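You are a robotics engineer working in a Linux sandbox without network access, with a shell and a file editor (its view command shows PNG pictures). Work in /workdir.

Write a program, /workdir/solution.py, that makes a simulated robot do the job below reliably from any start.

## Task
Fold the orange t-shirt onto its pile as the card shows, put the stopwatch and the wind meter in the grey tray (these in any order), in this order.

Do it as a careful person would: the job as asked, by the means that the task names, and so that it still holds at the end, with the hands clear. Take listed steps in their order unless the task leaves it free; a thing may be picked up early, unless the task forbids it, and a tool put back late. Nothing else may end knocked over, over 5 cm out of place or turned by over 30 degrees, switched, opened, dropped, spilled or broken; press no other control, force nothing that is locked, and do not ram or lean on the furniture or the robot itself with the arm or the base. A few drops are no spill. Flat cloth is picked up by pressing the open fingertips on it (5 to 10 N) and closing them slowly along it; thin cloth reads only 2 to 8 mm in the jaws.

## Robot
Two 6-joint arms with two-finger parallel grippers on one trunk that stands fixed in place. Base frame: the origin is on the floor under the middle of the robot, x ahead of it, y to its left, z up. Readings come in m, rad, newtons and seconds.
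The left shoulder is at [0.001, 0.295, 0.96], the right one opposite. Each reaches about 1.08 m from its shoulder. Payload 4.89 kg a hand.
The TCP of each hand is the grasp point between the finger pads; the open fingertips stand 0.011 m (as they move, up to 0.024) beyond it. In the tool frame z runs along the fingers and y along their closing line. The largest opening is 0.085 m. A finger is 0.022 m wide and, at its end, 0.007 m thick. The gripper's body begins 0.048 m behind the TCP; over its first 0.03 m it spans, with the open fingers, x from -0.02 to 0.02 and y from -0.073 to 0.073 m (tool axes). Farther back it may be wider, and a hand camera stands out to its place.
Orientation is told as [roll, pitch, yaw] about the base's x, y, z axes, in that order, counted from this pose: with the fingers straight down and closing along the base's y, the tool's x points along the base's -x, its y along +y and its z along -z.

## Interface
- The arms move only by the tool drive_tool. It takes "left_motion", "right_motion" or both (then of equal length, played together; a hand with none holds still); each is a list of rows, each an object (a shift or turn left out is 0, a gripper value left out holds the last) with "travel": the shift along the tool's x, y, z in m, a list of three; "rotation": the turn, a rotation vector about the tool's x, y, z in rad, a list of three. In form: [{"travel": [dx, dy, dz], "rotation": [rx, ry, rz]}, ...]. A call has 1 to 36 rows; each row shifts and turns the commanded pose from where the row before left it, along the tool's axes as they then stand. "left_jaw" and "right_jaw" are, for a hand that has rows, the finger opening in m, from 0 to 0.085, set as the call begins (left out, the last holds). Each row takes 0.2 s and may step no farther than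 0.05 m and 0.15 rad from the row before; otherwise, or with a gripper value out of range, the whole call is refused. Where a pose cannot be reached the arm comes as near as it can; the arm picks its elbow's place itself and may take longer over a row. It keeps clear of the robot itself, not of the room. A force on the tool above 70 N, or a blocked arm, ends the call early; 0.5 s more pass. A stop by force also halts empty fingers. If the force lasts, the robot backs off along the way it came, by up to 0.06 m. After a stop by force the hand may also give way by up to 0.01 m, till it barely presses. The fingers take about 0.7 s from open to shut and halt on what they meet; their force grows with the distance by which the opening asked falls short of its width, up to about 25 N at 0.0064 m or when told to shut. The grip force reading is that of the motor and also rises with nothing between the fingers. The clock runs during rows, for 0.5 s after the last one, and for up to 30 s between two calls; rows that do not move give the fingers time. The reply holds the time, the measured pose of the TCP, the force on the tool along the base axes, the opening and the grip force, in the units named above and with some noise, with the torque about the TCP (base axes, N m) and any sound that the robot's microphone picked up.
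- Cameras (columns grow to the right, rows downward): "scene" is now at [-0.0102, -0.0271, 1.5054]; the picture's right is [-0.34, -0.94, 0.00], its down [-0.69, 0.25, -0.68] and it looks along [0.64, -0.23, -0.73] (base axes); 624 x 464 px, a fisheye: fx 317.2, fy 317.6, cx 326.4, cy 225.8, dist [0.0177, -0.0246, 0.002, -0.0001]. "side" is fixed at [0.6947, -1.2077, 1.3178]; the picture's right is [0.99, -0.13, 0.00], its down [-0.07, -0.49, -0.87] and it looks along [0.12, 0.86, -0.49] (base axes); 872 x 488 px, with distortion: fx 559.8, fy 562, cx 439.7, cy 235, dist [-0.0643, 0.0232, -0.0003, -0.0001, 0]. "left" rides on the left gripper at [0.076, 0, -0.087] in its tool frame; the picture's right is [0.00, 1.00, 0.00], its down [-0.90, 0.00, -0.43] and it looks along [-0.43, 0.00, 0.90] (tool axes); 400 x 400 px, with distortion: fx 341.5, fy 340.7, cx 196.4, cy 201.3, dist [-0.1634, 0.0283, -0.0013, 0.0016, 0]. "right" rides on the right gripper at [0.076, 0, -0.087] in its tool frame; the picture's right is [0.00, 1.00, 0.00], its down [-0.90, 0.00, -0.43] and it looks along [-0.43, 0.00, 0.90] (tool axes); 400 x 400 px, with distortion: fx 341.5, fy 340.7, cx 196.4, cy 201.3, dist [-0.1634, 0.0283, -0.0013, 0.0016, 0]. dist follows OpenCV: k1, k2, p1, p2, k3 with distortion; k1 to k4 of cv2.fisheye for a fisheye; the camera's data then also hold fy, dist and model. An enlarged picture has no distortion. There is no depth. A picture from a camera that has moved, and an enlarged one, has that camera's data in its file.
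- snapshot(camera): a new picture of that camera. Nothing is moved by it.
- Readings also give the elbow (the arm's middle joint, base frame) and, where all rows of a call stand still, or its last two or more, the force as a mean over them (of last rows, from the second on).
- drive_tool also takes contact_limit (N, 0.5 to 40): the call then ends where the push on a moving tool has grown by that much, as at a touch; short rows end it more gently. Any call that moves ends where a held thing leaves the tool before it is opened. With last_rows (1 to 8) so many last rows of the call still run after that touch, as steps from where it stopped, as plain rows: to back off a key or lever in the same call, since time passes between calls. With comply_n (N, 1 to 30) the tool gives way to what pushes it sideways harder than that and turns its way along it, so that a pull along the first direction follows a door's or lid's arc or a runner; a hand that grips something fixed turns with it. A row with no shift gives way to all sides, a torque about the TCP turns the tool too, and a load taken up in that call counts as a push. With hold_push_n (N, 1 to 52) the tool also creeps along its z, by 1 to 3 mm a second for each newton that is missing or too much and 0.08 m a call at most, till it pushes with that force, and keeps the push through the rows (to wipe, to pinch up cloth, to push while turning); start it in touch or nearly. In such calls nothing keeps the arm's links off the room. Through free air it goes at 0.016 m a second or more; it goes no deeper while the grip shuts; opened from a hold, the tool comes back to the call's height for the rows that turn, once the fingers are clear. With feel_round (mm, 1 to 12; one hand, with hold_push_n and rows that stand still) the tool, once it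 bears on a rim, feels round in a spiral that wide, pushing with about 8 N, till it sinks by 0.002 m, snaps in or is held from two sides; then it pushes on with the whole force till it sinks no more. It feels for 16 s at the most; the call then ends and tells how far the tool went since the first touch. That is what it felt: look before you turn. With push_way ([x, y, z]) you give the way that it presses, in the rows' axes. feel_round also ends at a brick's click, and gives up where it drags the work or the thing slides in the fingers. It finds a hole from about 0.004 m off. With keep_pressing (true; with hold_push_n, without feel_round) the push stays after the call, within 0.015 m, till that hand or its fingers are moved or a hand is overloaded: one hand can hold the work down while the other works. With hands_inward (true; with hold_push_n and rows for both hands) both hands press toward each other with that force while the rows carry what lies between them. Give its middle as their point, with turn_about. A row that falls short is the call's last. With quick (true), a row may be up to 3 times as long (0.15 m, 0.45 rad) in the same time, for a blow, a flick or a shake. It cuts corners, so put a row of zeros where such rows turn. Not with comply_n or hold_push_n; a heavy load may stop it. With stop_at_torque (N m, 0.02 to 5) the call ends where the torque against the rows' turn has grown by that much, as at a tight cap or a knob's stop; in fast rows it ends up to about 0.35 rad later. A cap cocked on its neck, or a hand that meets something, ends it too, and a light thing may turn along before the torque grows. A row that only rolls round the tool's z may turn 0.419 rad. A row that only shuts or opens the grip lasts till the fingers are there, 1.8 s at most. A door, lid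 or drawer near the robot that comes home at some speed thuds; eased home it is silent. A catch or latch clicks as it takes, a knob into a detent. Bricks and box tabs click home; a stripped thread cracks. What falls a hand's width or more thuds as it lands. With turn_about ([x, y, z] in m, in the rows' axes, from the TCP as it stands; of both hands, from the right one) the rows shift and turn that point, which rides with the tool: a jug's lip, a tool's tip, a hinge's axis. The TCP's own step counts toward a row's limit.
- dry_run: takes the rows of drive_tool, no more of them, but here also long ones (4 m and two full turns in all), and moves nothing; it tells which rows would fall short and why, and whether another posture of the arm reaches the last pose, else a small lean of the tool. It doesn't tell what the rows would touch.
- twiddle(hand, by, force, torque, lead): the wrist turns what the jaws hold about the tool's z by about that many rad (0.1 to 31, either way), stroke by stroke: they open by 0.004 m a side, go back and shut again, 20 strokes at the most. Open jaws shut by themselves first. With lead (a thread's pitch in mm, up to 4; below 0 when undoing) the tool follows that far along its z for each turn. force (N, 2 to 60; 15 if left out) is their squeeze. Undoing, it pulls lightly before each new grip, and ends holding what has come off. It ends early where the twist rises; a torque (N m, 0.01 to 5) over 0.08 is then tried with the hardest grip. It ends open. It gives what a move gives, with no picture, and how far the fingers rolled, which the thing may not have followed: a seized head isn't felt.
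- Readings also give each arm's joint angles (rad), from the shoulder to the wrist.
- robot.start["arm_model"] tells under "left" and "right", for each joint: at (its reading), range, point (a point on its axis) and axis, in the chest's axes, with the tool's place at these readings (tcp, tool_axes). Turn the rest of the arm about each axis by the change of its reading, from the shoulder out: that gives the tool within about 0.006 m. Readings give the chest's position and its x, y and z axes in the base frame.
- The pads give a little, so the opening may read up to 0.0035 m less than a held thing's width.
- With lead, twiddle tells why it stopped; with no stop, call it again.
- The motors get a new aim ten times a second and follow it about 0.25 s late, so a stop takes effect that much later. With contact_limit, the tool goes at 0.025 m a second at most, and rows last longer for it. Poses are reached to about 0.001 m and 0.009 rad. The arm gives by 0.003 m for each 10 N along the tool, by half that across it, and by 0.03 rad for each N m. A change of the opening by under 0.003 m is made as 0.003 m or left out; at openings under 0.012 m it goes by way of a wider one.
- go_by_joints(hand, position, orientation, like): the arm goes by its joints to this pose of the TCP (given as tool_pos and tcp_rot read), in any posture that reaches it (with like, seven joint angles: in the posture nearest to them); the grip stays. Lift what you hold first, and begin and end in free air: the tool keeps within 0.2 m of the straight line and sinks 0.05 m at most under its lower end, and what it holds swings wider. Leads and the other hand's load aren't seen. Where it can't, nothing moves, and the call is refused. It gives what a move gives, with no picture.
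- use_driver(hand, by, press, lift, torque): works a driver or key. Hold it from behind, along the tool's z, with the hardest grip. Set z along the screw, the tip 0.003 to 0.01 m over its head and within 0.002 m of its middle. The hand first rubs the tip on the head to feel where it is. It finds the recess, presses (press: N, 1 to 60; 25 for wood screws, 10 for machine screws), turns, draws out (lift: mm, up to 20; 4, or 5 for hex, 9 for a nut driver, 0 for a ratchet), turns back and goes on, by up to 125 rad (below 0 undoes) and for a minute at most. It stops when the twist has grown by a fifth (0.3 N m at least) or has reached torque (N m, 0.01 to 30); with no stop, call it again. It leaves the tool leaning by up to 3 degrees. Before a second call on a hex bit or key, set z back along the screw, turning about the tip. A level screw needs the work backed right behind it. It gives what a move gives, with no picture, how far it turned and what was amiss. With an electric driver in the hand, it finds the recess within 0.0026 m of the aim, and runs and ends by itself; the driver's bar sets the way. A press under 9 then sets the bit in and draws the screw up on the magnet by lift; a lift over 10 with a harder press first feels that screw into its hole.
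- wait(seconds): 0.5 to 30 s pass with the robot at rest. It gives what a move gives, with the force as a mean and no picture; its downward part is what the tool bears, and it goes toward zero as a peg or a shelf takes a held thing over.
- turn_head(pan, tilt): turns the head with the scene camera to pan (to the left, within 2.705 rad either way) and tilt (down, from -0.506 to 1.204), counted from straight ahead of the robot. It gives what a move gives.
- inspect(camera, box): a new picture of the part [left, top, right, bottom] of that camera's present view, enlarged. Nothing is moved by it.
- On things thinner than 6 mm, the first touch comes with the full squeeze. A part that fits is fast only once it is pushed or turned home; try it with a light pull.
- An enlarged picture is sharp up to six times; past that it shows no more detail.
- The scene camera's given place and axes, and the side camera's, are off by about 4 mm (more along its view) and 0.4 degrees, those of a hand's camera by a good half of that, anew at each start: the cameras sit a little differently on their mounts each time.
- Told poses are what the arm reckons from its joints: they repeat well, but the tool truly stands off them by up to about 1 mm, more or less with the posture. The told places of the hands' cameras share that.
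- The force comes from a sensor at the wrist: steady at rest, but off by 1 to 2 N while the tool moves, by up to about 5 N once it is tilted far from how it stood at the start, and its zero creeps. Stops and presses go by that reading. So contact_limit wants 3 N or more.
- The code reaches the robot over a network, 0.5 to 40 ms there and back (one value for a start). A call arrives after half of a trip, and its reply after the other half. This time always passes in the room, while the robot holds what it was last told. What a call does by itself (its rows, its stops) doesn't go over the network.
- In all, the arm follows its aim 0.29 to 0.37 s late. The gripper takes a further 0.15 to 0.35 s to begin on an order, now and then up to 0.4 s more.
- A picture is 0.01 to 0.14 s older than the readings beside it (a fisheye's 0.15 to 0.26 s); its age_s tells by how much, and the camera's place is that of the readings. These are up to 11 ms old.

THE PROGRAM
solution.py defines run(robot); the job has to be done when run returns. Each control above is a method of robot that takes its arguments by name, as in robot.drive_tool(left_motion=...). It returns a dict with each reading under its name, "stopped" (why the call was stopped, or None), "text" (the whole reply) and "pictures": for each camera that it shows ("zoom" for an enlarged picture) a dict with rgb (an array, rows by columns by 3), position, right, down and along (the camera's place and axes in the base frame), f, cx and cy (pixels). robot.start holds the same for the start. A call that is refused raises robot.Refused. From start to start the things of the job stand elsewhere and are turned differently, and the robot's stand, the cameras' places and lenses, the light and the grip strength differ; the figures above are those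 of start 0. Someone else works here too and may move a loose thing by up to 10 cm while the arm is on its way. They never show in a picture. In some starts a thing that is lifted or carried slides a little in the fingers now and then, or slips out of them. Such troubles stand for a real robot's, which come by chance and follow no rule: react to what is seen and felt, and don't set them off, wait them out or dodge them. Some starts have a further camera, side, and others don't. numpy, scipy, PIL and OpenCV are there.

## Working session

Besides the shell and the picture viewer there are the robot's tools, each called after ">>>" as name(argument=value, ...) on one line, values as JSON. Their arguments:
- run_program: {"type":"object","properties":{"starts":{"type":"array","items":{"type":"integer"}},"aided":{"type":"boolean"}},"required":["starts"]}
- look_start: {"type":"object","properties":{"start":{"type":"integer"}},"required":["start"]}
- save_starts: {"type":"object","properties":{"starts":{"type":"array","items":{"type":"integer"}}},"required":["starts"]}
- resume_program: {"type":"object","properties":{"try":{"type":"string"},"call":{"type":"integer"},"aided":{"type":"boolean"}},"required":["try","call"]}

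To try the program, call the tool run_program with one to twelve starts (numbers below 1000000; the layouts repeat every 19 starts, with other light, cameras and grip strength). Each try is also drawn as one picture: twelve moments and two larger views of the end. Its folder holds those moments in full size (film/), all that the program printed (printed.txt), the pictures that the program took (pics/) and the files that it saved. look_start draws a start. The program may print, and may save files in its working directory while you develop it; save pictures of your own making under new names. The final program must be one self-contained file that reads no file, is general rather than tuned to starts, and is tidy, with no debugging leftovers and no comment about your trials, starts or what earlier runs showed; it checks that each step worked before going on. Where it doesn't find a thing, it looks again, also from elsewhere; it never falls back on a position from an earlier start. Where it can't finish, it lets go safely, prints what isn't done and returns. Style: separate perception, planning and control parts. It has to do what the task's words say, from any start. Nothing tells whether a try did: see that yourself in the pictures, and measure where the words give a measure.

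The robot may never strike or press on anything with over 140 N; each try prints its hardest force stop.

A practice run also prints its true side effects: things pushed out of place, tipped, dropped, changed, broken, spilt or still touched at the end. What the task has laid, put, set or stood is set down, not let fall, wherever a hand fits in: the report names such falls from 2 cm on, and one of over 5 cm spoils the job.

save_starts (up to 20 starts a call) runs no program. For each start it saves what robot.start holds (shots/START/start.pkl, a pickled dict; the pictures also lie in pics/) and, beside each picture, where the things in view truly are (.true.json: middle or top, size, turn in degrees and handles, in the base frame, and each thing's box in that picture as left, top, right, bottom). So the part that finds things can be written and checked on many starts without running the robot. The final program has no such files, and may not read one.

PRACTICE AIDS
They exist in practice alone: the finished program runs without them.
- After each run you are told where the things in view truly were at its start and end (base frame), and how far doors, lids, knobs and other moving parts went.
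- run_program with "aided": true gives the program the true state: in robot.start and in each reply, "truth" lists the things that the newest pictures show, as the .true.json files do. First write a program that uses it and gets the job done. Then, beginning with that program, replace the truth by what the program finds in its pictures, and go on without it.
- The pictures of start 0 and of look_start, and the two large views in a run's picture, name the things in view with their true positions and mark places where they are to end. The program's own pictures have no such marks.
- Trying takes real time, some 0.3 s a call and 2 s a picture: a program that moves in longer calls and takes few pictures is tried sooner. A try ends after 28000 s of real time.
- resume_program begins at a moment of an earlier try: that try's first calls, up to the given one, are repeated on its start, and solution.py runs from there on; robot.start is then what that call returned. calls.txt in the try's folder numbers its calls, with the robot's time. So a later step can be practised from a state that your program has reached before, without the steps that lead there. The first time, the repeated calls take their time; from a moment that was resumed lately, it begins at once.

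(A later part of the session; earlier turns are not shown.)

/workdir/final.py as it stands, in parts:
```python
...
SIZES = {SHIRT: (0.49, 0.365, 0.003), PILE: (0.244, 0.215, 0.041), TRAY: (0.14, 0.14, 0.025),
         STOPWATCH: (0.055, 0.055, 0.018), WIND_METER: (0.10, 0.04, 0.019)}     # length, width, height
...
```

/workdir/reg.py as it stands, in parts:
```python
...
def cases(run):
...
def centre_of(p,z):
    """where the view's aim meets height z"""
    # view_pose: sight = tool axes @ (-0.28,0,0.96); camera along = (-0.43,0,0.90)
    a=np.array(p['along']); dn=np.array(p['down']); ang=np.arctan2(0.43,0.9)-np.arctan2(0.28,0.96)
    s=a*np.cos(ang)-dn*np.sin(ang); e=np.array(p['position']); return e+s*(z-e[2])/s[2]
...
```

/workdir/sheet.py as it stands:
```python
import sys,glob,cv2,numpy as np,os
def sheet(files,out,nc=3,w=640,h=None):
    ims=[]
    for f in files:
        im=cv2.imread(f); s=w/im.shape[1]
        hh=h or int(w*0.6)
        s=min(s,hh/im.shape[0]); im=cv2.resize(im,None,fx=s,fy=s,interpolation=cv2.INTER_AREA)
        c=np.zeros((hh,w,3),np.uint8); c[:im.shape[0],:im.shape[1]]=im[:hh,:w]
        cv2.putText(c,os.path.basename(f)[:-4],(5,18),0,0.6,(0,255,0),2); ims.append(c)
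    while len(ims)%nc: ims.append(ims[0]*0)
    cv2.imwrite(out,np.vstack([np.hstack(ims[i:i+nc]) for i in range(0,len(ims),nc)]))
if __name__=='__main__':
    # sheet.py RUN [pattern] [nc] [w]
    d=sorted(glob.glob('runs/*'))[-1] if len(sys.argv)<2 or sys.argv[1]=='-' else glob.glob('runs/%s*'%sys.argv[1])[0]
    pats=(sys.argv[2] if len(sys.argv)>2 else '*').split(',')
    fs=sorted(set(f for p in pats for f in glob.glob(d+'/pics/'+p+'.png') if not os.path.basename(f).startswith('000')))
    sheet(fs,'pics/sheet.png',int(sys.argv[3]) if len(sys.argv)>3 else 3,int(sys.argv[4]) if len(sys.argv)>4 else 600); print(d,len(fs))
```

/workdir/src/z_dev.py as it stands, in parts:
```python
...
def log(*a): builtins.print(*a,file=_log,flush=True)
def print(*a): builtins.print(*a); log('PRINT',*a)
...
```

View /workdir/pics/sheet.png

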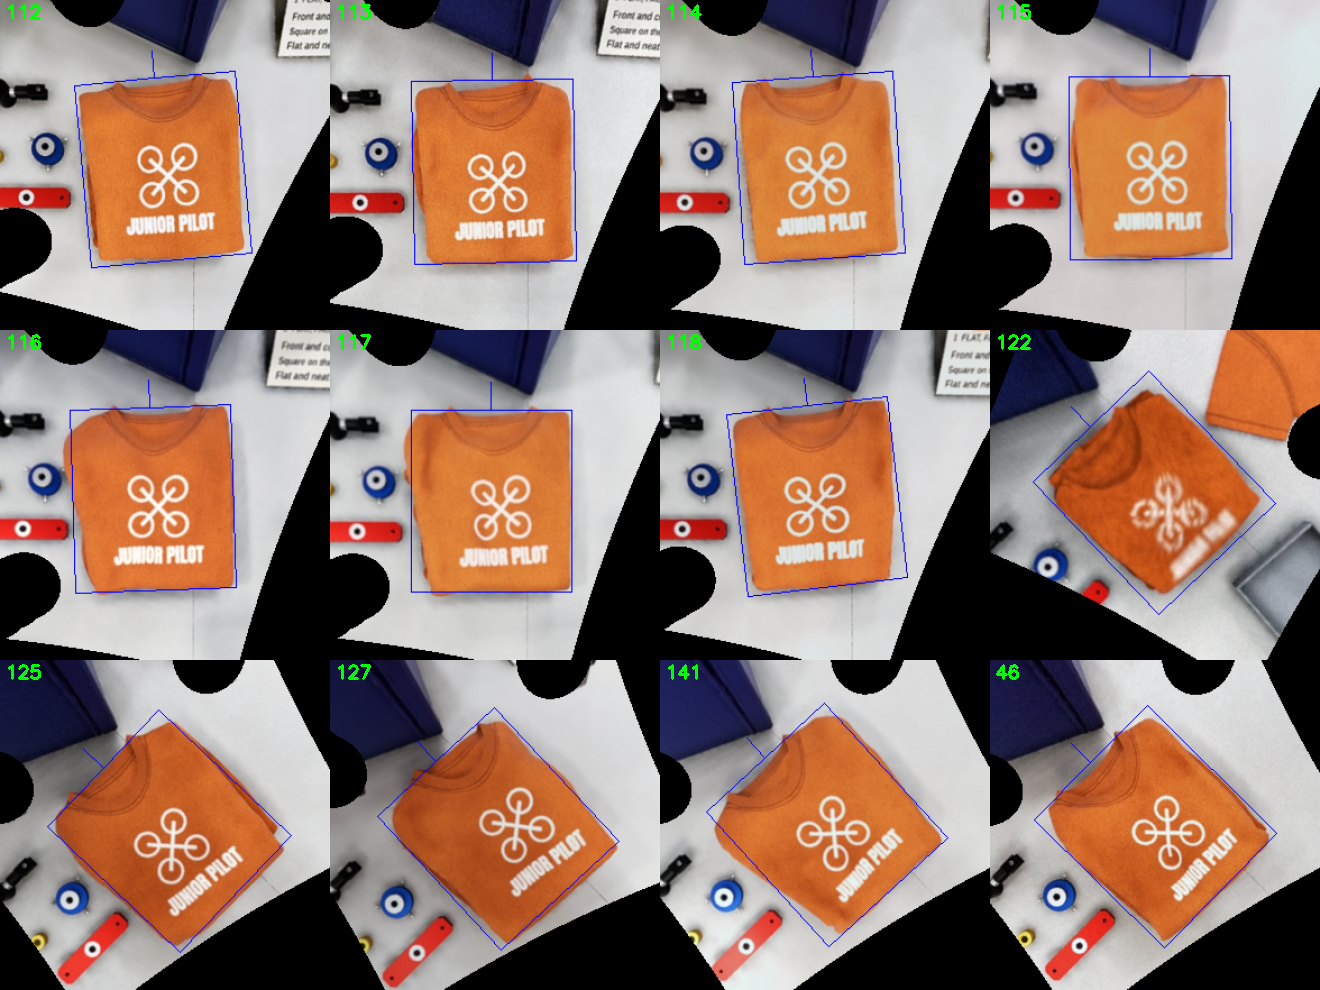

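```bash
cd /workdir && for s in 125 127; do echo "=== $s"; grep -E "^LAYOUT" runs/035_start$s/log.txt; sed -n '/^plan plan_sides_in.*/,$p' runs/035_start$s/log.txt | tac | sed '/^FOUND t-shirt/q' | tac | grep -v "^travel" | sed -E "s/; the comm.*//; s/ r=[0-9]+//" | cut -c1-185 | sed -n '1,46p'; done
```

```text
=== 125
LAYOUT [0.788, -0.191, 52] -1 right [0.704, 0.219, 91] ('left', 'right') cpu 10
FOUND t-shirt [0.856, -0.021, 0]  m_16
plan plan_sides_in cost 0.54 slack -0.000 {'right': 1, 'left': 1} right cpu 0.5
pinch<pinch_both t=181.7 |l [0.917, 0.582, 0.766] F[-0.2, 1.0, 1.1] op 0.0363 g 0 |r [0.61, 0.276, 0.768] F[0.1, 0.9, 1.4] op 0.0363 g 0 
set_jaws<pinch t=187.7 |l [0.918, 0.582, 0.766] F[-1.2, 0.1, 6.5] op 0.0036 g 12 |r [0.612, 0.276, 0.767] F[0.0, -0.7, 5.3] op 0.0040 g 5 
lay_cloth<fold_sides t=192.6 |r [0.89, 0.117, 1.144] F[-1.4, -0.1, 1.4] op 0.0036 g 4 |l [0.844, 0.555, 1.15] F[0.3, -0.5, -0.7] op 0.0036 g 13 
lay_cloth<fold_sides t=195.7 |r [0.678, 0.091, 0.959] F[-1.6, 0.1, 0.6] op 0.0036 g 5 |l [0.626, 0.524, 0.962] F[0.3, -0.2, -0.2] op 0.0036 g 12 
lay_cloth<fold_sides t=199.0 |r [0.889, 0.118, 0.774] F[-0.6, -0.6, 0.8] op 0.0036 g 4 |l [0.844, 0.554, 0.777] F[-1.2, -1.2, 1.4] op 0.0033 g 12 
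set_jaws<lay_cloth t=200.5 |l [0.844, 0.555, 0.777] F[-1.0, -0.8, 1.5] op 0.0185 g 0 |r [0.889, 0.118, 0.774] F[-0.5, -0.5, 1.0] op 0.0175 g 0 
lay_cloth<fold_sides t=202.4 |r [0.922, 0.122, 0.869] F[-0.6, -0.1, 1.5] op 0.0175 g 0 |l [0.877, 0.56, 0.874] F[-0.3, -0.5, 0.5] op 0.0185 g 0 
FOLD  [0.801, -0.205, 55] L 0.494 W 0.193 out 0.005 m_17
FOUND pile [0.973, 0.389, -1] err [ 5. -5.] -2 top [0.973, 0.396, 1] low [0.982, 0.4, -1] m_18
plan plan_pressing cost 0.00 slack 0.044 {'left': 1} left cpu 0.0
slide<fetch_pile t=225.3 |l [0.495, 0.877, 0.794] F[-0.3, 0.6, 0.5] op 0.0805 g 0 
set_jaws<slide t=227.7 |l [0.494, 0.877, 0.787] F[-3.1, -4.4, 21.0] op 0.0825 g 10 
slide<fetch_pile t=233.0 |l [0.426, 0.562, 0.785] F[-1.4, 9.9, 24.4] op 0.0832 g 12 
slide<fetch_pile t=234.8 |l [0.426, 0.56, 0.836] F[-0.6, 0.1, -0.6] op 0.0851 g 0 
FOUND pile [0.692, 0.209, 88] err [ 4. -6.] -1 top [0.693, 0.217, 89] low [0.691, 0.226, 86] m_19
FOLD  [0.691, 0.209, 88] L 0.228 W 0.201 out 0.003 m_20
plan plan_halving cost 0.93 slack -0.002 {'left': -1, 'right': -1} right cpu 0.6
pinch<pinch_both t=251.3 |l [0.851, 0.332, 0.765] F[-0.4, -0.4, 1.3] op 0.0604 g 0 |r [0.74, 0.311, 0.769] F[-1.0, -0.7, 0.1] op 0.0604 g 0 
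set_jaws<pinch t=257.2 |l [0.851, 0.332, 0.769] F[0.4, 0.4, 6.5] op 0.0083 g 16 |r [0.741, 0.312, 0.77] F[-0.7, -1.5, 7.0] op 0.0073 g 16 
lay_cloth<fold_onto_pile t=258.3 |l [0.852, 0.332, 0.811] F[-1.1, -0.1, -0.3] op 0.0076 g 13 |r [0.738, 0.308, 0.808] F[-0.7, 0.1, 0.8] op 0.0069 g 15 
lay_cloth<fold_onto_pile t=265.5 |l [0.372, 0.676, 1.089] F[-1.0, -1.7, 0.4] op 0.0076 g 13 |r [0.294, 0.584, 1.079] F[-0.1, 0.3, 1.1] op 0.0063 g 13 
lay_cloth<fold_onto_pile t=270.0 |l [0.561, 0.505, 0.809] F[-2.3, -3.5, 4.1] op 0.0073 g 13 |r [0.483, 0.418, 0.805] F[1.4, -0.1, 2.0] op 0.0063 g 13 
set_jaws<lay_cloth t=271.3 |l [0.561, 0.505, 0.809] F[-0.4, -2.6, 4.0] op 0.0244 g 0 |r [0.482, 0.418, 0.805] F[-0.5, -1.3, 1.8] op 0.0244 g 0 
lay_cloth<fold_onto_pile t=273.2 |l [0.599, 0.468, 0.898] F[-1.0, -2.2, 2.9] op 0.0244 g 0 |r [0.522, 0.381, 0.895] F[-0.7, -1.9, 0.3] op 0.0244 g 0 
plan plan_pressing cost 0.00 slack 0.044 {'left': 1} left cpu 0.0
pat<fold_onto_pile t=281.9 |l [0.373, 0.545, 0.834] F[-0.4, 0.4, 0.1] op 0.0604 g 0 
feel<pat t=284.1 |l [0.374, 0.545, 0.809] F[-1.0, -0.5, 3.5] op 0.0607 g 1 [('stopped', "stopped in row 8 (left hand): the force on the tool changed by as much as was asked
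feel<pat t=285.3 |l [0.374, 0.545, 0.809] F[-0.5, 0.4, 2.1] op 0.0647 g 0 [('stopped', "stopped in row 3 (left hand): the force on the tool changed by as much as was asked
pat<fold_onto_pile t=286.6 |l [0.372, 0.543, 0.858] F[-0.4, 0.5, -0.3] op 0.0597 g 0 
pat<fold_onto_pile t=288.1 |l [0.435, 0.602, 0.834] F[-0.6, 0.1, 0.3] op 0.0597 g 0 
feel<pat t=290.4 |l [0.435, 0.602, 0.809] F[-0.5, 0.9, 2.7] op 0.0597 g 0 [('stopped', "stopped in row 8 (left hand): the force on the tool changed by as much as was asked
feel<pat t=291.5 |l [0.435, 0.602, 0.808] F[0.2, 1.0, 4.0] op 0.0601 g 0 [('stopped', "stopped in row 2 (left hand): the force on the tool changed by as much as was asked
pat<fold_onto_pile t=292.8 |l [0.434, 0.601, 0.859] F[-0.7, 0.1, -0.5] op 0.0597 g 0 
FOLD  [0.676, 0.199, 86] L 0.252 W 0.223 out 0.006 m_21
TRUE  top 0.033 [-27.  22.] [[62, 66, 4], [60, -40, 7], [22, 53, 12], [57, 1, 1], [105, 22, 2]]
PUSH  wall 0.0 off 0.085 to [0.798, 0.409, 36] slack -0.000
feel<push t=304.4 |l [0.501, 0.403, 0.756] F[-0.2, 0.1, 1.3] op 0.0851 g 0 
push<push_pile t=318.2 |l [0.294, 0.642, 0.759] F[0.4, -0.4, 0.3] op 0.0851 g 0 
push<push_pile t=319.7 |l [0.29, 0.614, 0.85] F[0.5, -0.1, -0.1] op 0.0851 g 0 
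FOUND pile [0.777, 0.42, 49] err [-14. -10.] -0 top [0.794, 0.418, 50] low [0.786, 0.423, 51] m_22
TRUE  top 0.034 [-13.  26.] [[77, 68, 4], [72, -40, 6], [37, 54, 12], [69, 2, 1], [119, 22, 1]]
PUSH  wall -1.6 off 0.085 to [0.867, 0.225, 0] slack 0.066
feel<push t=333.3 |l [0.184, 0.793, 0.756] F[0.0, 1.3, -0.2] op 0.0851 g 0 
push<push_pile t=346.3 |l [0.48, 0.805, 0.756] F[-1.8, 1.6, -0.6] op 0.0851 g 0 
=== 127
LAYOUT [0.701, -0.177, 83] -1 right [0.712, 0.255, 90] ('left', 'right') cpu 10
FOUND t-shirt [0.853, -0.0, 0]  m_16
plan plan_sides_in cost 1.01 slack -0.000 {'right': 1, 'left': 1} right cpu 0.2
pinch<pinch_both t=173.8 |l [0.94, 0.557, 0.765] F[-0.3, 0.3, 1.6] op 0.0363 g 0 |r [0.635, 0.254, 0.766] F[-0.3, 0.3, 2.2] op 0.0359 g 0 
set_jaws<pinch t=176.5 |l [0.94, 0.557, 0.766] F[-1.5, -0.4, 6.9] op 0.0033 g 28 |r [0.635, 0.253, 0.767] F[-0.3, 1.5, 5.6] op 0.0037 g 39 
lay_cloth<fold_sides t=181.8 |r [0.937, 0.119, 1.141] F[-0.4, 0.3, -3.6] op 0.0033 g 38 |l [0.694, 0.47, 1.152] F[0.3, -0.1, -0.3] op 0.0033 g 28 
lay_cloth<fold_sides t=184.9 |r [0.769, -0.012, 0.958] F[0.1, 0.5, -2.8] op 0.0033 g 39 |l [0.518, 0.337, 0.962] F[0.1, -0.2, -0.5] op 0.0033 g 28 
lay_cloth<fold_sides t=188.4 |r [0.934, 0.115, 0.775] F[-0.3, 0.6, -2.3] op 0.0033 g 39 |l [0.694, 0.472, 0.774] F[-2.4, 0.6, -0.1] op 0.0033 g 28 
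set_jaws<lay_cloth t=189.7 |l [0.694, 0.472, 0.774] F[-2.7, 0.9, -0.2] op 0.0181 g 0 |r [0.934, 0.115, 0.775] F[0.2, 0.6, -2.1] op 0.0185 g 0 
lay_cloth<fold_sides t=191.8 |r [0.96, 0.135, 0.863] F[0.1, 0.8, -4.3] op 0.0185 g 0 |l [0.722, 0.493, 0.873] F[-1.6, 1.0, -0.9] op 0.0181 g 0 
FOLD  [0.707, -0.188, 87] L 0.494 W 0.200 out 0.004 m_17
FOUND pile [0.972, 0.393, -1] err [ 6. -5.] -2 top [0.971, 0.4, 1] low [0.98, 0.405, -1] m_18
plan plan_pressing cost 0.00 slack 0.044 {'left': 1} left cpu 0.0
slide<fetch_pile t=212.0 |l [0.531, 0.841, 0.794] F[-0.1, -0.3, 0.7] op 0.0799 g 0 
set_jaws<slide t=214.4 |l [0.531, 0.841, 0.786] F[-4.2, -3.6, 21.2] op 0.0821 g 11 
slide<fetch_pile t=220.4 |l [0.444, 0.556, 0.786] F[1.8, 9.4, 22.0] op 0.0829 g 12 
slide<fetch_pile t=221.5 |l [0.443, 0.553, 0.836] F[0.0, -0.2, -0.1] op 0.0851 g 0 
FOUND pile [0.703, 0.246, 87] err [ 7. -4.] -1 top [0.701, 0.254, 88] low [0.699, 0.262, 86] m_19
FOLD  [0.703, 0.245, 87] L 0.227 W 0.201 out 0.004 m_20
plan plan_halving cost 0.58 slack -0.000 {'left': 1, 'right': -1} right cpu 1.0
pinch<pinch_both t=238.0 |r [0.72, 0.194, 0.766] F[-0.3, -0.4, -0.2] op 0.0603 g 0 
set_jaws<pinch t=243.9 |r [0.72, 0.195, 0.769] F[0.1, -0.4, 6.1] op 0.0063 g 15 
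pinch_both<fold_onto_pile t=244.8 |r [0.719, 0.192, 0.772] F[-0.2, -0.1, -0.6] op 0.0063 g 15 
pinch<pinch_both t=253.8 |l [0.806, 0.271, 0.765] F[-0.8, 0.2, 0.5] op 0.0603 g 0 
set_jaws<pinch t=256.9 |l [0.807, 0.27, 0.769] F[0.1, 0.2, 5.3] op 0.0063 g 31 
lay_cloth<fold_onto_pile t=258.0 |l [0.805, 0.27, 0.81] F[-0.1, 0.5, -0.8] op 0.0059 g 31 |r [0.721, 0.19, 0.814] F[-0.1, -0.1, -1.5] op 0.0063 g 15 
lay_cloth<fold_onto_pile t=264.7 |l [0.401, 0.676, 1.085] F[-2.1, 0.2, -0.1] op 0.0059 g 30 |r [0.312, 0.583, 1.08] F[0.8, 0.0, -3.7] op 0.0063 g 14 
lay_cloth<fold_onto_pile t=269.2 |l [0.578, 0.496, 0.808] F[-2.9, 3.0, 1.6] op 0.0059 g 29 |r [0.5, 0.414, 0.806] F[-0.9, -0.5, -1.3] op 0.0059 g 14 
set_jaws<lay_cloth t=270.7 |l [0.578, 0.496, 0.808] F[-2.7, 2.5, 1.2] op 0.0241 g 0 |r [0.5, 0.414, 0.806] F[-1.2, -0.7, -1.4] op 0.0241 g 0 
lay_cloth<fold_onto_pile t=272.6 |l [0.614, 0.459, 0.898] F[-1.8, 2.0, 0.2] op 0.0241 g 0 |r [0.537, 0.376, 0.897] F[-0.8, -0.7, -1.3] op 0.0241 g 0 
plan plan_pressing cost 0.00 slack 0.044 {'left': 1} left cpu 0.0
pat<fold_onto_pile t=285.7 |l [0.392, 0.542, 0.834] F[0.6, -0.1, 0.1] op 0.0599 g 0 
feel<pat t=287.9 |l [0.393, 0.542, 0.811] F[0.7, -0.4, 3.2] op 0.0599 g 0 [('stopped', "stopped in row 8 (left hand): the force on the tool changed by as much as was asked
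feel<pat t=289.0 |l [0.393, 0.542, 0.81] F[0.1, 0.4, 5.0] op 0.0599 g 1 [('stopped', "stopped in row 3 (left hand): the force on the tool changed by as much as was asked
pat<fold_onto_pile t=290.3 |l [0.392, 0.541, 0.858] F[0.1, 0.4, -0.1] op 0.0599 g 0 
pat<fold_onto_pile t=291.8 |l [0.456, 0.598, 0.834] F[0.3, 0.3, -0.4] op 0.0599 g 0 
feel<pat t=294.0 |l [0.456, 0.598, 0.81] F[0.0, 0.3, 3.4] op 0.0599 g 1 [('stopped', "stopped in row 8 (left hand): the force on the tool changed by as much as was asked
feel<pat t=295.2 |l [0.456, 0.599, 0.81] F[-0.4, 0.0, 4.8] op 0.0599 g 1 [('stopped', "stopped in row 3 (left hand): the force on the tool changed by as much as was asked
pat<fold_onto_pile t=296.5 |l [0.454, 0.598, 0.857] F[0.3, -0.2, -0.4] op 0.0599 g 0 
FOLD  [0.712, 0.233, 91] L 0.259 W 0.213 out 0.007 m_21
TRUE  top 0.036 [-22.  -9.] [[56, 66, 9], [68, -40, 7], [49, 38, 14], [50, -27, 10], [108, -24, 2]]
PUSH  wall 0.0 off 0.085 to [0.787, 0.424, 43] slack -0.000
feel<push t=308.1 |l [0.517, 0.399, 0.757] F[0.1, 0.3, 0.8] op 0.0847 g 0 
push<push_pile t=320.1 |l [0.327, 0.601, 0.756] F[0.4, -1.1, 0.4] op 0.0847 g 0 
push<push_pile t=321.6 |l [0.326, 0.575, 0.85] F[0.1, -0.3, -0.2] op 0.0847 g 0 
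FOUND pile [0.788, 0.412, 51] err [17. -5.] 1 top [0.78, 0.427, 50] low [0.778, 0.433, 49] m_22
TRUE  top 0.036 [-9. -9.] [[72, 63, 9], [79, -44, 7], [64, 35, 14], [63, -31, 10], [122, -29, 2]]
```

```bash
cd /workdir && python3 - <<'EOF'
from sheet import sheet
import glob,shutil
fs=[]
for s in ('125','127','141'):
    F=sorted(glob.glob('runs/035_start%s/m_*_fold.png'%s))
    for i,f in enumerate(F):
        g='/tmp/s/%s_%d.png'%(s,i); shutil.copy(f,g); fs.append(g)
print(fs)
sheet(fs,'pics/sheet.png',3,420,420)
EOF
```

```text
['/tmp/s/125_0.png', '/tmp/s/125_1.png', '/tmp/s/125_2.png', '/tmp/s/127_0.png', '/tmp/s/127_1.png', '/tmp/s/127_2.png', '/tmp/s/141_0.png', '/tmp/s/141_1.png', '/tmp/s/141_2.png']
```

View /workdir/pics/sheet.png

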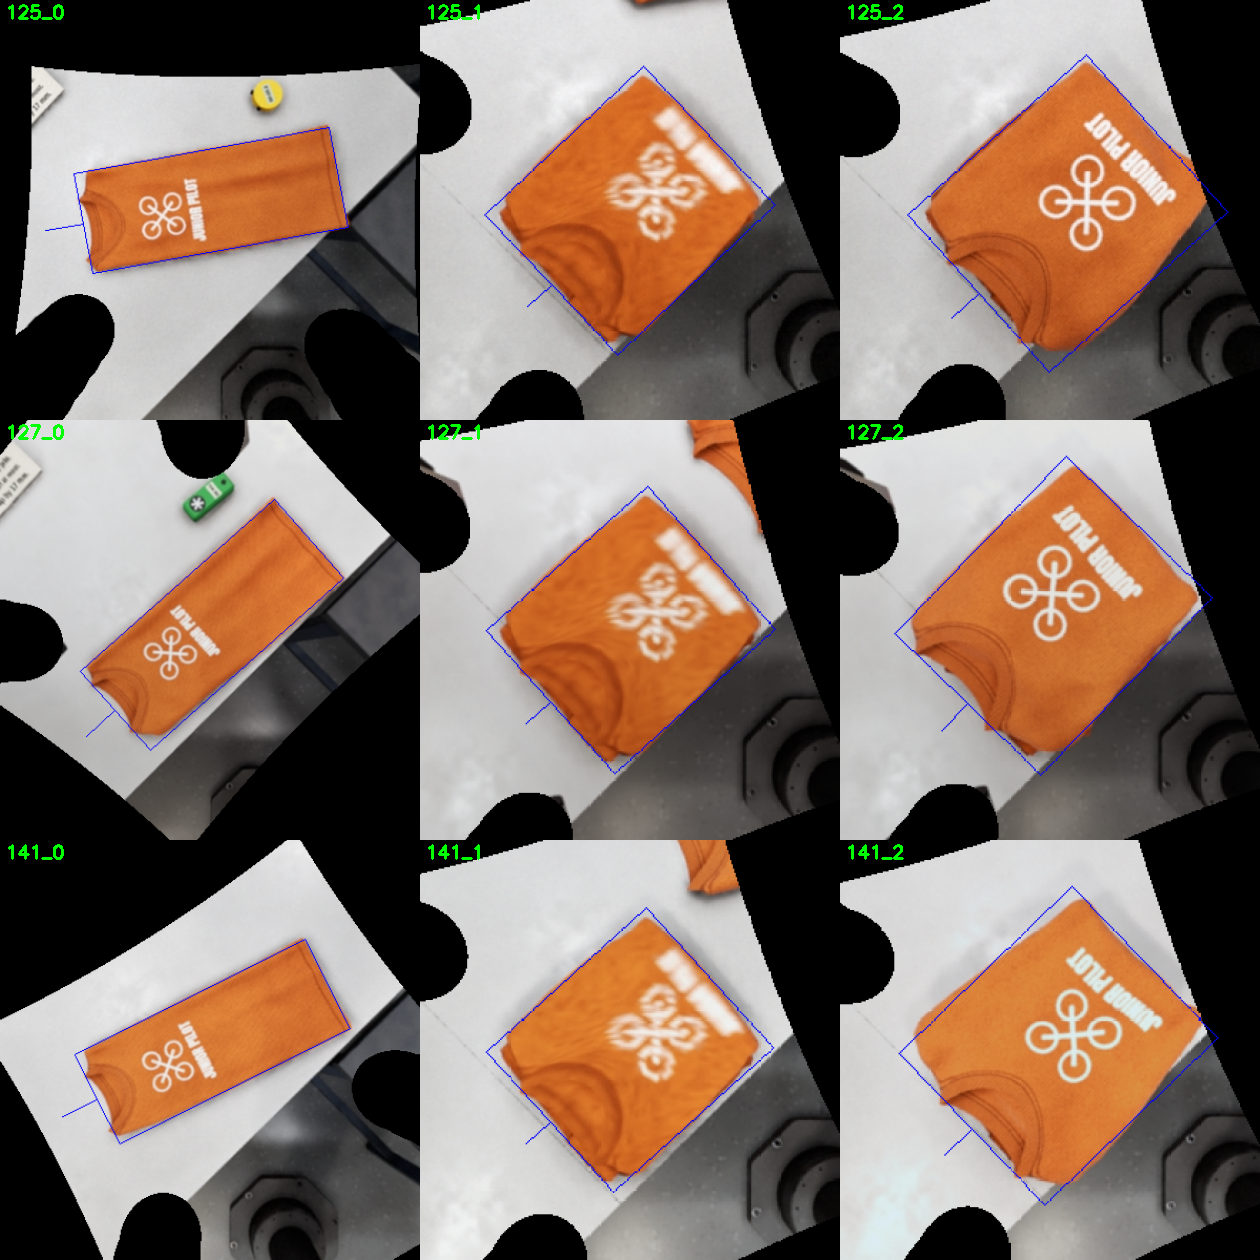

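```bash
cd /workdir && head -12 runs/035_start125/calls.txt; cat > /tmp/cal.py <<'EOF'
import os; os.environ['OMP_NUM_THREADS']='1'
exec(open('reg.py').read())
for run in sorted(glob.glob('runs/02[78]_*')+glob.glob('runs/035_*')):
    pics,cs=cases(run); D={0:[],1:[]}
    for c in cs:
        m=re.match(r'FOUND (tray|stopwatch|wind meter) .*err \[\s*(\S+)\s+(\S+?)\s*\]',c['line'])
        if not m or c['table']==0.75: continue
        p=c['pic']; e=np.array([float(m[2]),float(m[3]),0]); eye=np.array(p['position']); A=p['arms']; n=len(A)//2
        hand=int(np.linalg.norm(A[n:,:3]-eye,axis=1).min()<np.linalg.norm(A[:n,:3]-eye,axis=1).min())
        z=0.74+SIZES[m[1]][2]; P=centre_of(p,z); d=np.linalg.norm(P-eye)
        if eye[2]-z<0.25 or np.linalg.norm(e)>15: continue
        s=(P-eye)/d; r=np.array(p['right']); dn=np.cross(s,r)
        if s[2]>-0.9: continue
        J=np.array([d*(a-s*a[2]/s[2]) for a in (r,dn)]).T[:2]
        D[hand].append((J,e[:2]))
    out=run[5:].ljust(14)
    for h in D:
        if len(D[h])<3: out+=' | '+' '*50; continue
        J=np.vstack([a for a,b in D[h]]); e=np.concatenate([b for a,b in D[h]]); x=np.linalg.lstsq(J,e,rcond=None)[0]
        out+=' | %s n=%2d mrad %6.1f %6.1f rms %.1f -> %.1f    '%('LR'[h],len(D[h]),*x,np.sqrt((e**2).mean()),np.sqrt(((e-J@x)**2).mean()))
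    T=[l for l in open(run+'/log.txt') if l.startswith('TRUE')]
    print(out,T[0][16:27] if T else '',T[0][-18:-1] if T else '')
EOF
python3 /tmp/cal.py
```

```text
1 1.4 s drive_tool
2 7.5 s drive_tool
3 9.3 s turn_head
4 9.4 s snapshot
5 11.6 s turn_head
6 11.6 s snapshot
7 13.3 s turn_head
8 13.3 s snapshot
9 19.1 s drive_tool
10 19.2 s snapshot
11 23.6 s drive_tool
12 23.6 s snapshot
027_start24    | L n= 7 mrad    4.7   -4.8 rms 1.8 -> 0.9     | R n= 5 mrad    3.6   -2.9 rms 1.5 -> 1.0     [-13.   5.] 12], [112, 6, 2]]
027_start28    | L n= 7 mrad   -1.3   -3.0 rms 0.9 -> 0.4     | R n= 5 mrad   -2.6   -1.0 rms 0.7 -> 0.3     [-10.   4.] 2], [117, -6, 2]]
027_start29    | L n= 7 mrad   11.8   -8.9 rms 3.6 -> 0.5     | R n= 5 mrad   -7.9   10.7 rms 3.1 -> 0.7     [-17.   4.] 6], [120, -2, 2]]
027_start31    | L n= 7 mrad   -4.3  -11.3 rms 2.9 -> 0.6     | R n= 8 mrad   -0.9   -8.3 rms 2.0 -> 0.8     [-11.  -1.] 9], [116, -9, 2]]
027_start33    | L n= 7 mrad    3.7   -5.2 rms 2.1 -> 1.4     | R n= 9 mrad   -1.1   -2.9 rms 1.1 -> 0.8     [-13.   3.] 11], [110, 1, 2]]
027_start34    | L n= 7 mrad    0.2   -8.0 rms 2.1 -> 0.8     | R n= 5 mrad   -7.2    4.0 rms 2.0 -> 0.6     [-11.   0.] 5], [124, -8, 0]]
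027_start37    | L n= 7 mrad   -4.3   -7.6 rms 2.2 -> 0.6     | R n= 5 mrad    1.5   -3.8 rms 1.3 -> 1.0     [-11.  -4.] ], [115, -16, 2]]
027_start44    | L n= 5 mrad   -3.2   -6.3 rms 1.8 -> 0.5     | R n=11 mrad   -7.2  -12.1 rms 3.3 -> 0.9     [-14.  -8.] ], [113, -10, 2]]
027_start46    | L n= 6 mrad   -2.8   -8.7 rms 2.3 -> 1.0     |                                                    [-16.  10.] 8], [107, 15, 2]]
027_start49    | L n= 6 mrad   -7.5   -0.6 rms 2.3 -> 1.5     |                                                    [-12.  -2.] 9], [115, 14, 2]]
027_start51    | L n= 6 mrad    5.6   -4.0 rms 2.1 -> 1.4     |                                                    [-15.  -3.]  5], [115, 0, 2]]
027_start73    | L n= 7 mrad    0.2   -2.1 rms 0.9 -> 0.8     | R n= 5 mrad   -3.4    8.9 rms 2.3 -> 0.7     [-18.   7.] 8], [115, 10, 2]]
028_start27    | L n=16 mrad   -5.7   -3.4 rms 1.7 -> 0.7     |                                                    [-20.  -5.] 13], [110, 2, 2]]
028_start30    | L n=18 mrad   -2.6    0.9 rms 1.2 -> 1.1     |                                                    [-21.   5.] 1], [110, 12, 2]]
028_start32    | L n=16 mrad   -9.7   -5.8 rms 2.8 -> 1.1     |                                                    [-24.  -1.] 5], [103, 10, 2]]
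028_start46    | L n=11 mrad   -2.4  -10.6 rms 2.6 -> 1.0     |                                                     
028_start49    | L n=18 mrad   -7.5   -0.2 rms 2.0 -> 1.0     |                                                    [-19.  -3.]  5], [102, 7, 2]]
028_start51    | L n=16 mrad    6.2   -4.7 rms 2.1 -> 1.1     |                                                    [-55.  -6.]  5], [66, -1, 2]]
035_start112   | L n= 7 mrad   -3.8    1.3 rms 1.1 -> 0.6     | R n= 5 mrad    1.7   -7.5 rms 1.8 -> 0.5     [-9. -8.] [ 5], [116, -4, 2]]
035_start113   | L n= 7 mrad    1.9   -8.7 rms 2.2 -> 0.6     | R n= 5 mrad    4.0    3.1 rms 1.3 -> 0.7     [-15.   3.]  5], [116, 3, 2]]
035_start114   | L n= 7 mrad    2.4   -2.1 rms 1.0 -> 0.7     | R n= 5 mrad    3.5   -2.2 rms 1.1 -> 0.6     [-14.   2.] 2], [115, 12, 2]]
035_start115   | L n= 7 mrad   -4.8    0.3 rms 1.3 -> 0.7     | R n= 5 mrad    4.0   -2.1 rms 1.4 -> 1.0     [-12.   6.] 2], [116, -6, 2]]
035_start116   | L n= 7 mrad   -2.7    1.2 rms 1.0 -> 0.7     | R n= 5 mrad   -1.3   -4.3 rms 1.1 -> 0.4     [-13.  11.] 1], [117, -1, 2]]
035_start117   | L n= 7 mrad   -0.9   -6.3 rms 1.7 -> 0.8     | R n= 5 mrad  -16.0   -0.7 rms 3.7 -> 0.5     [-14.  -1.] 6], [115, -9, 2]]
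035_start118   | L n= 8 mrad   -1.1    5.8 rms 1.7 -> 1.0     | R n= 6 mrad   -2.1    5.9 rms 1.6 -> 0.8     [-10.   5.]  8], [121, 7, 2]]
035_start122   | L n= 7 mrad    8.0  -18.0 rms 4.6 -> 1.2     |                                                     
035_start125   | L n=23 mrad   -3.0  -18.9 rms 4.5 -> 0.8     |                                                    [-27.  22.] 1], [105, 22, 2]]
035_start127   | L n=19 mrad  -14.4  -15.0 rms 4.9 -> 0.8     |                                                    [-22.  -9.] ], [108, -24, 2]]
035_start141   | L n=18 mrad    3.1   -1.3 rms 1.2 -> 0.9     |                                                    [-19.   1.] 8], [107, 19, 2]]
035_start46    | L n=22 mrad   -2.9   -9.1 rms 2.4 -> 1.0     |                                                    [-20.   5.]  5], [105, 3, 2]]
```

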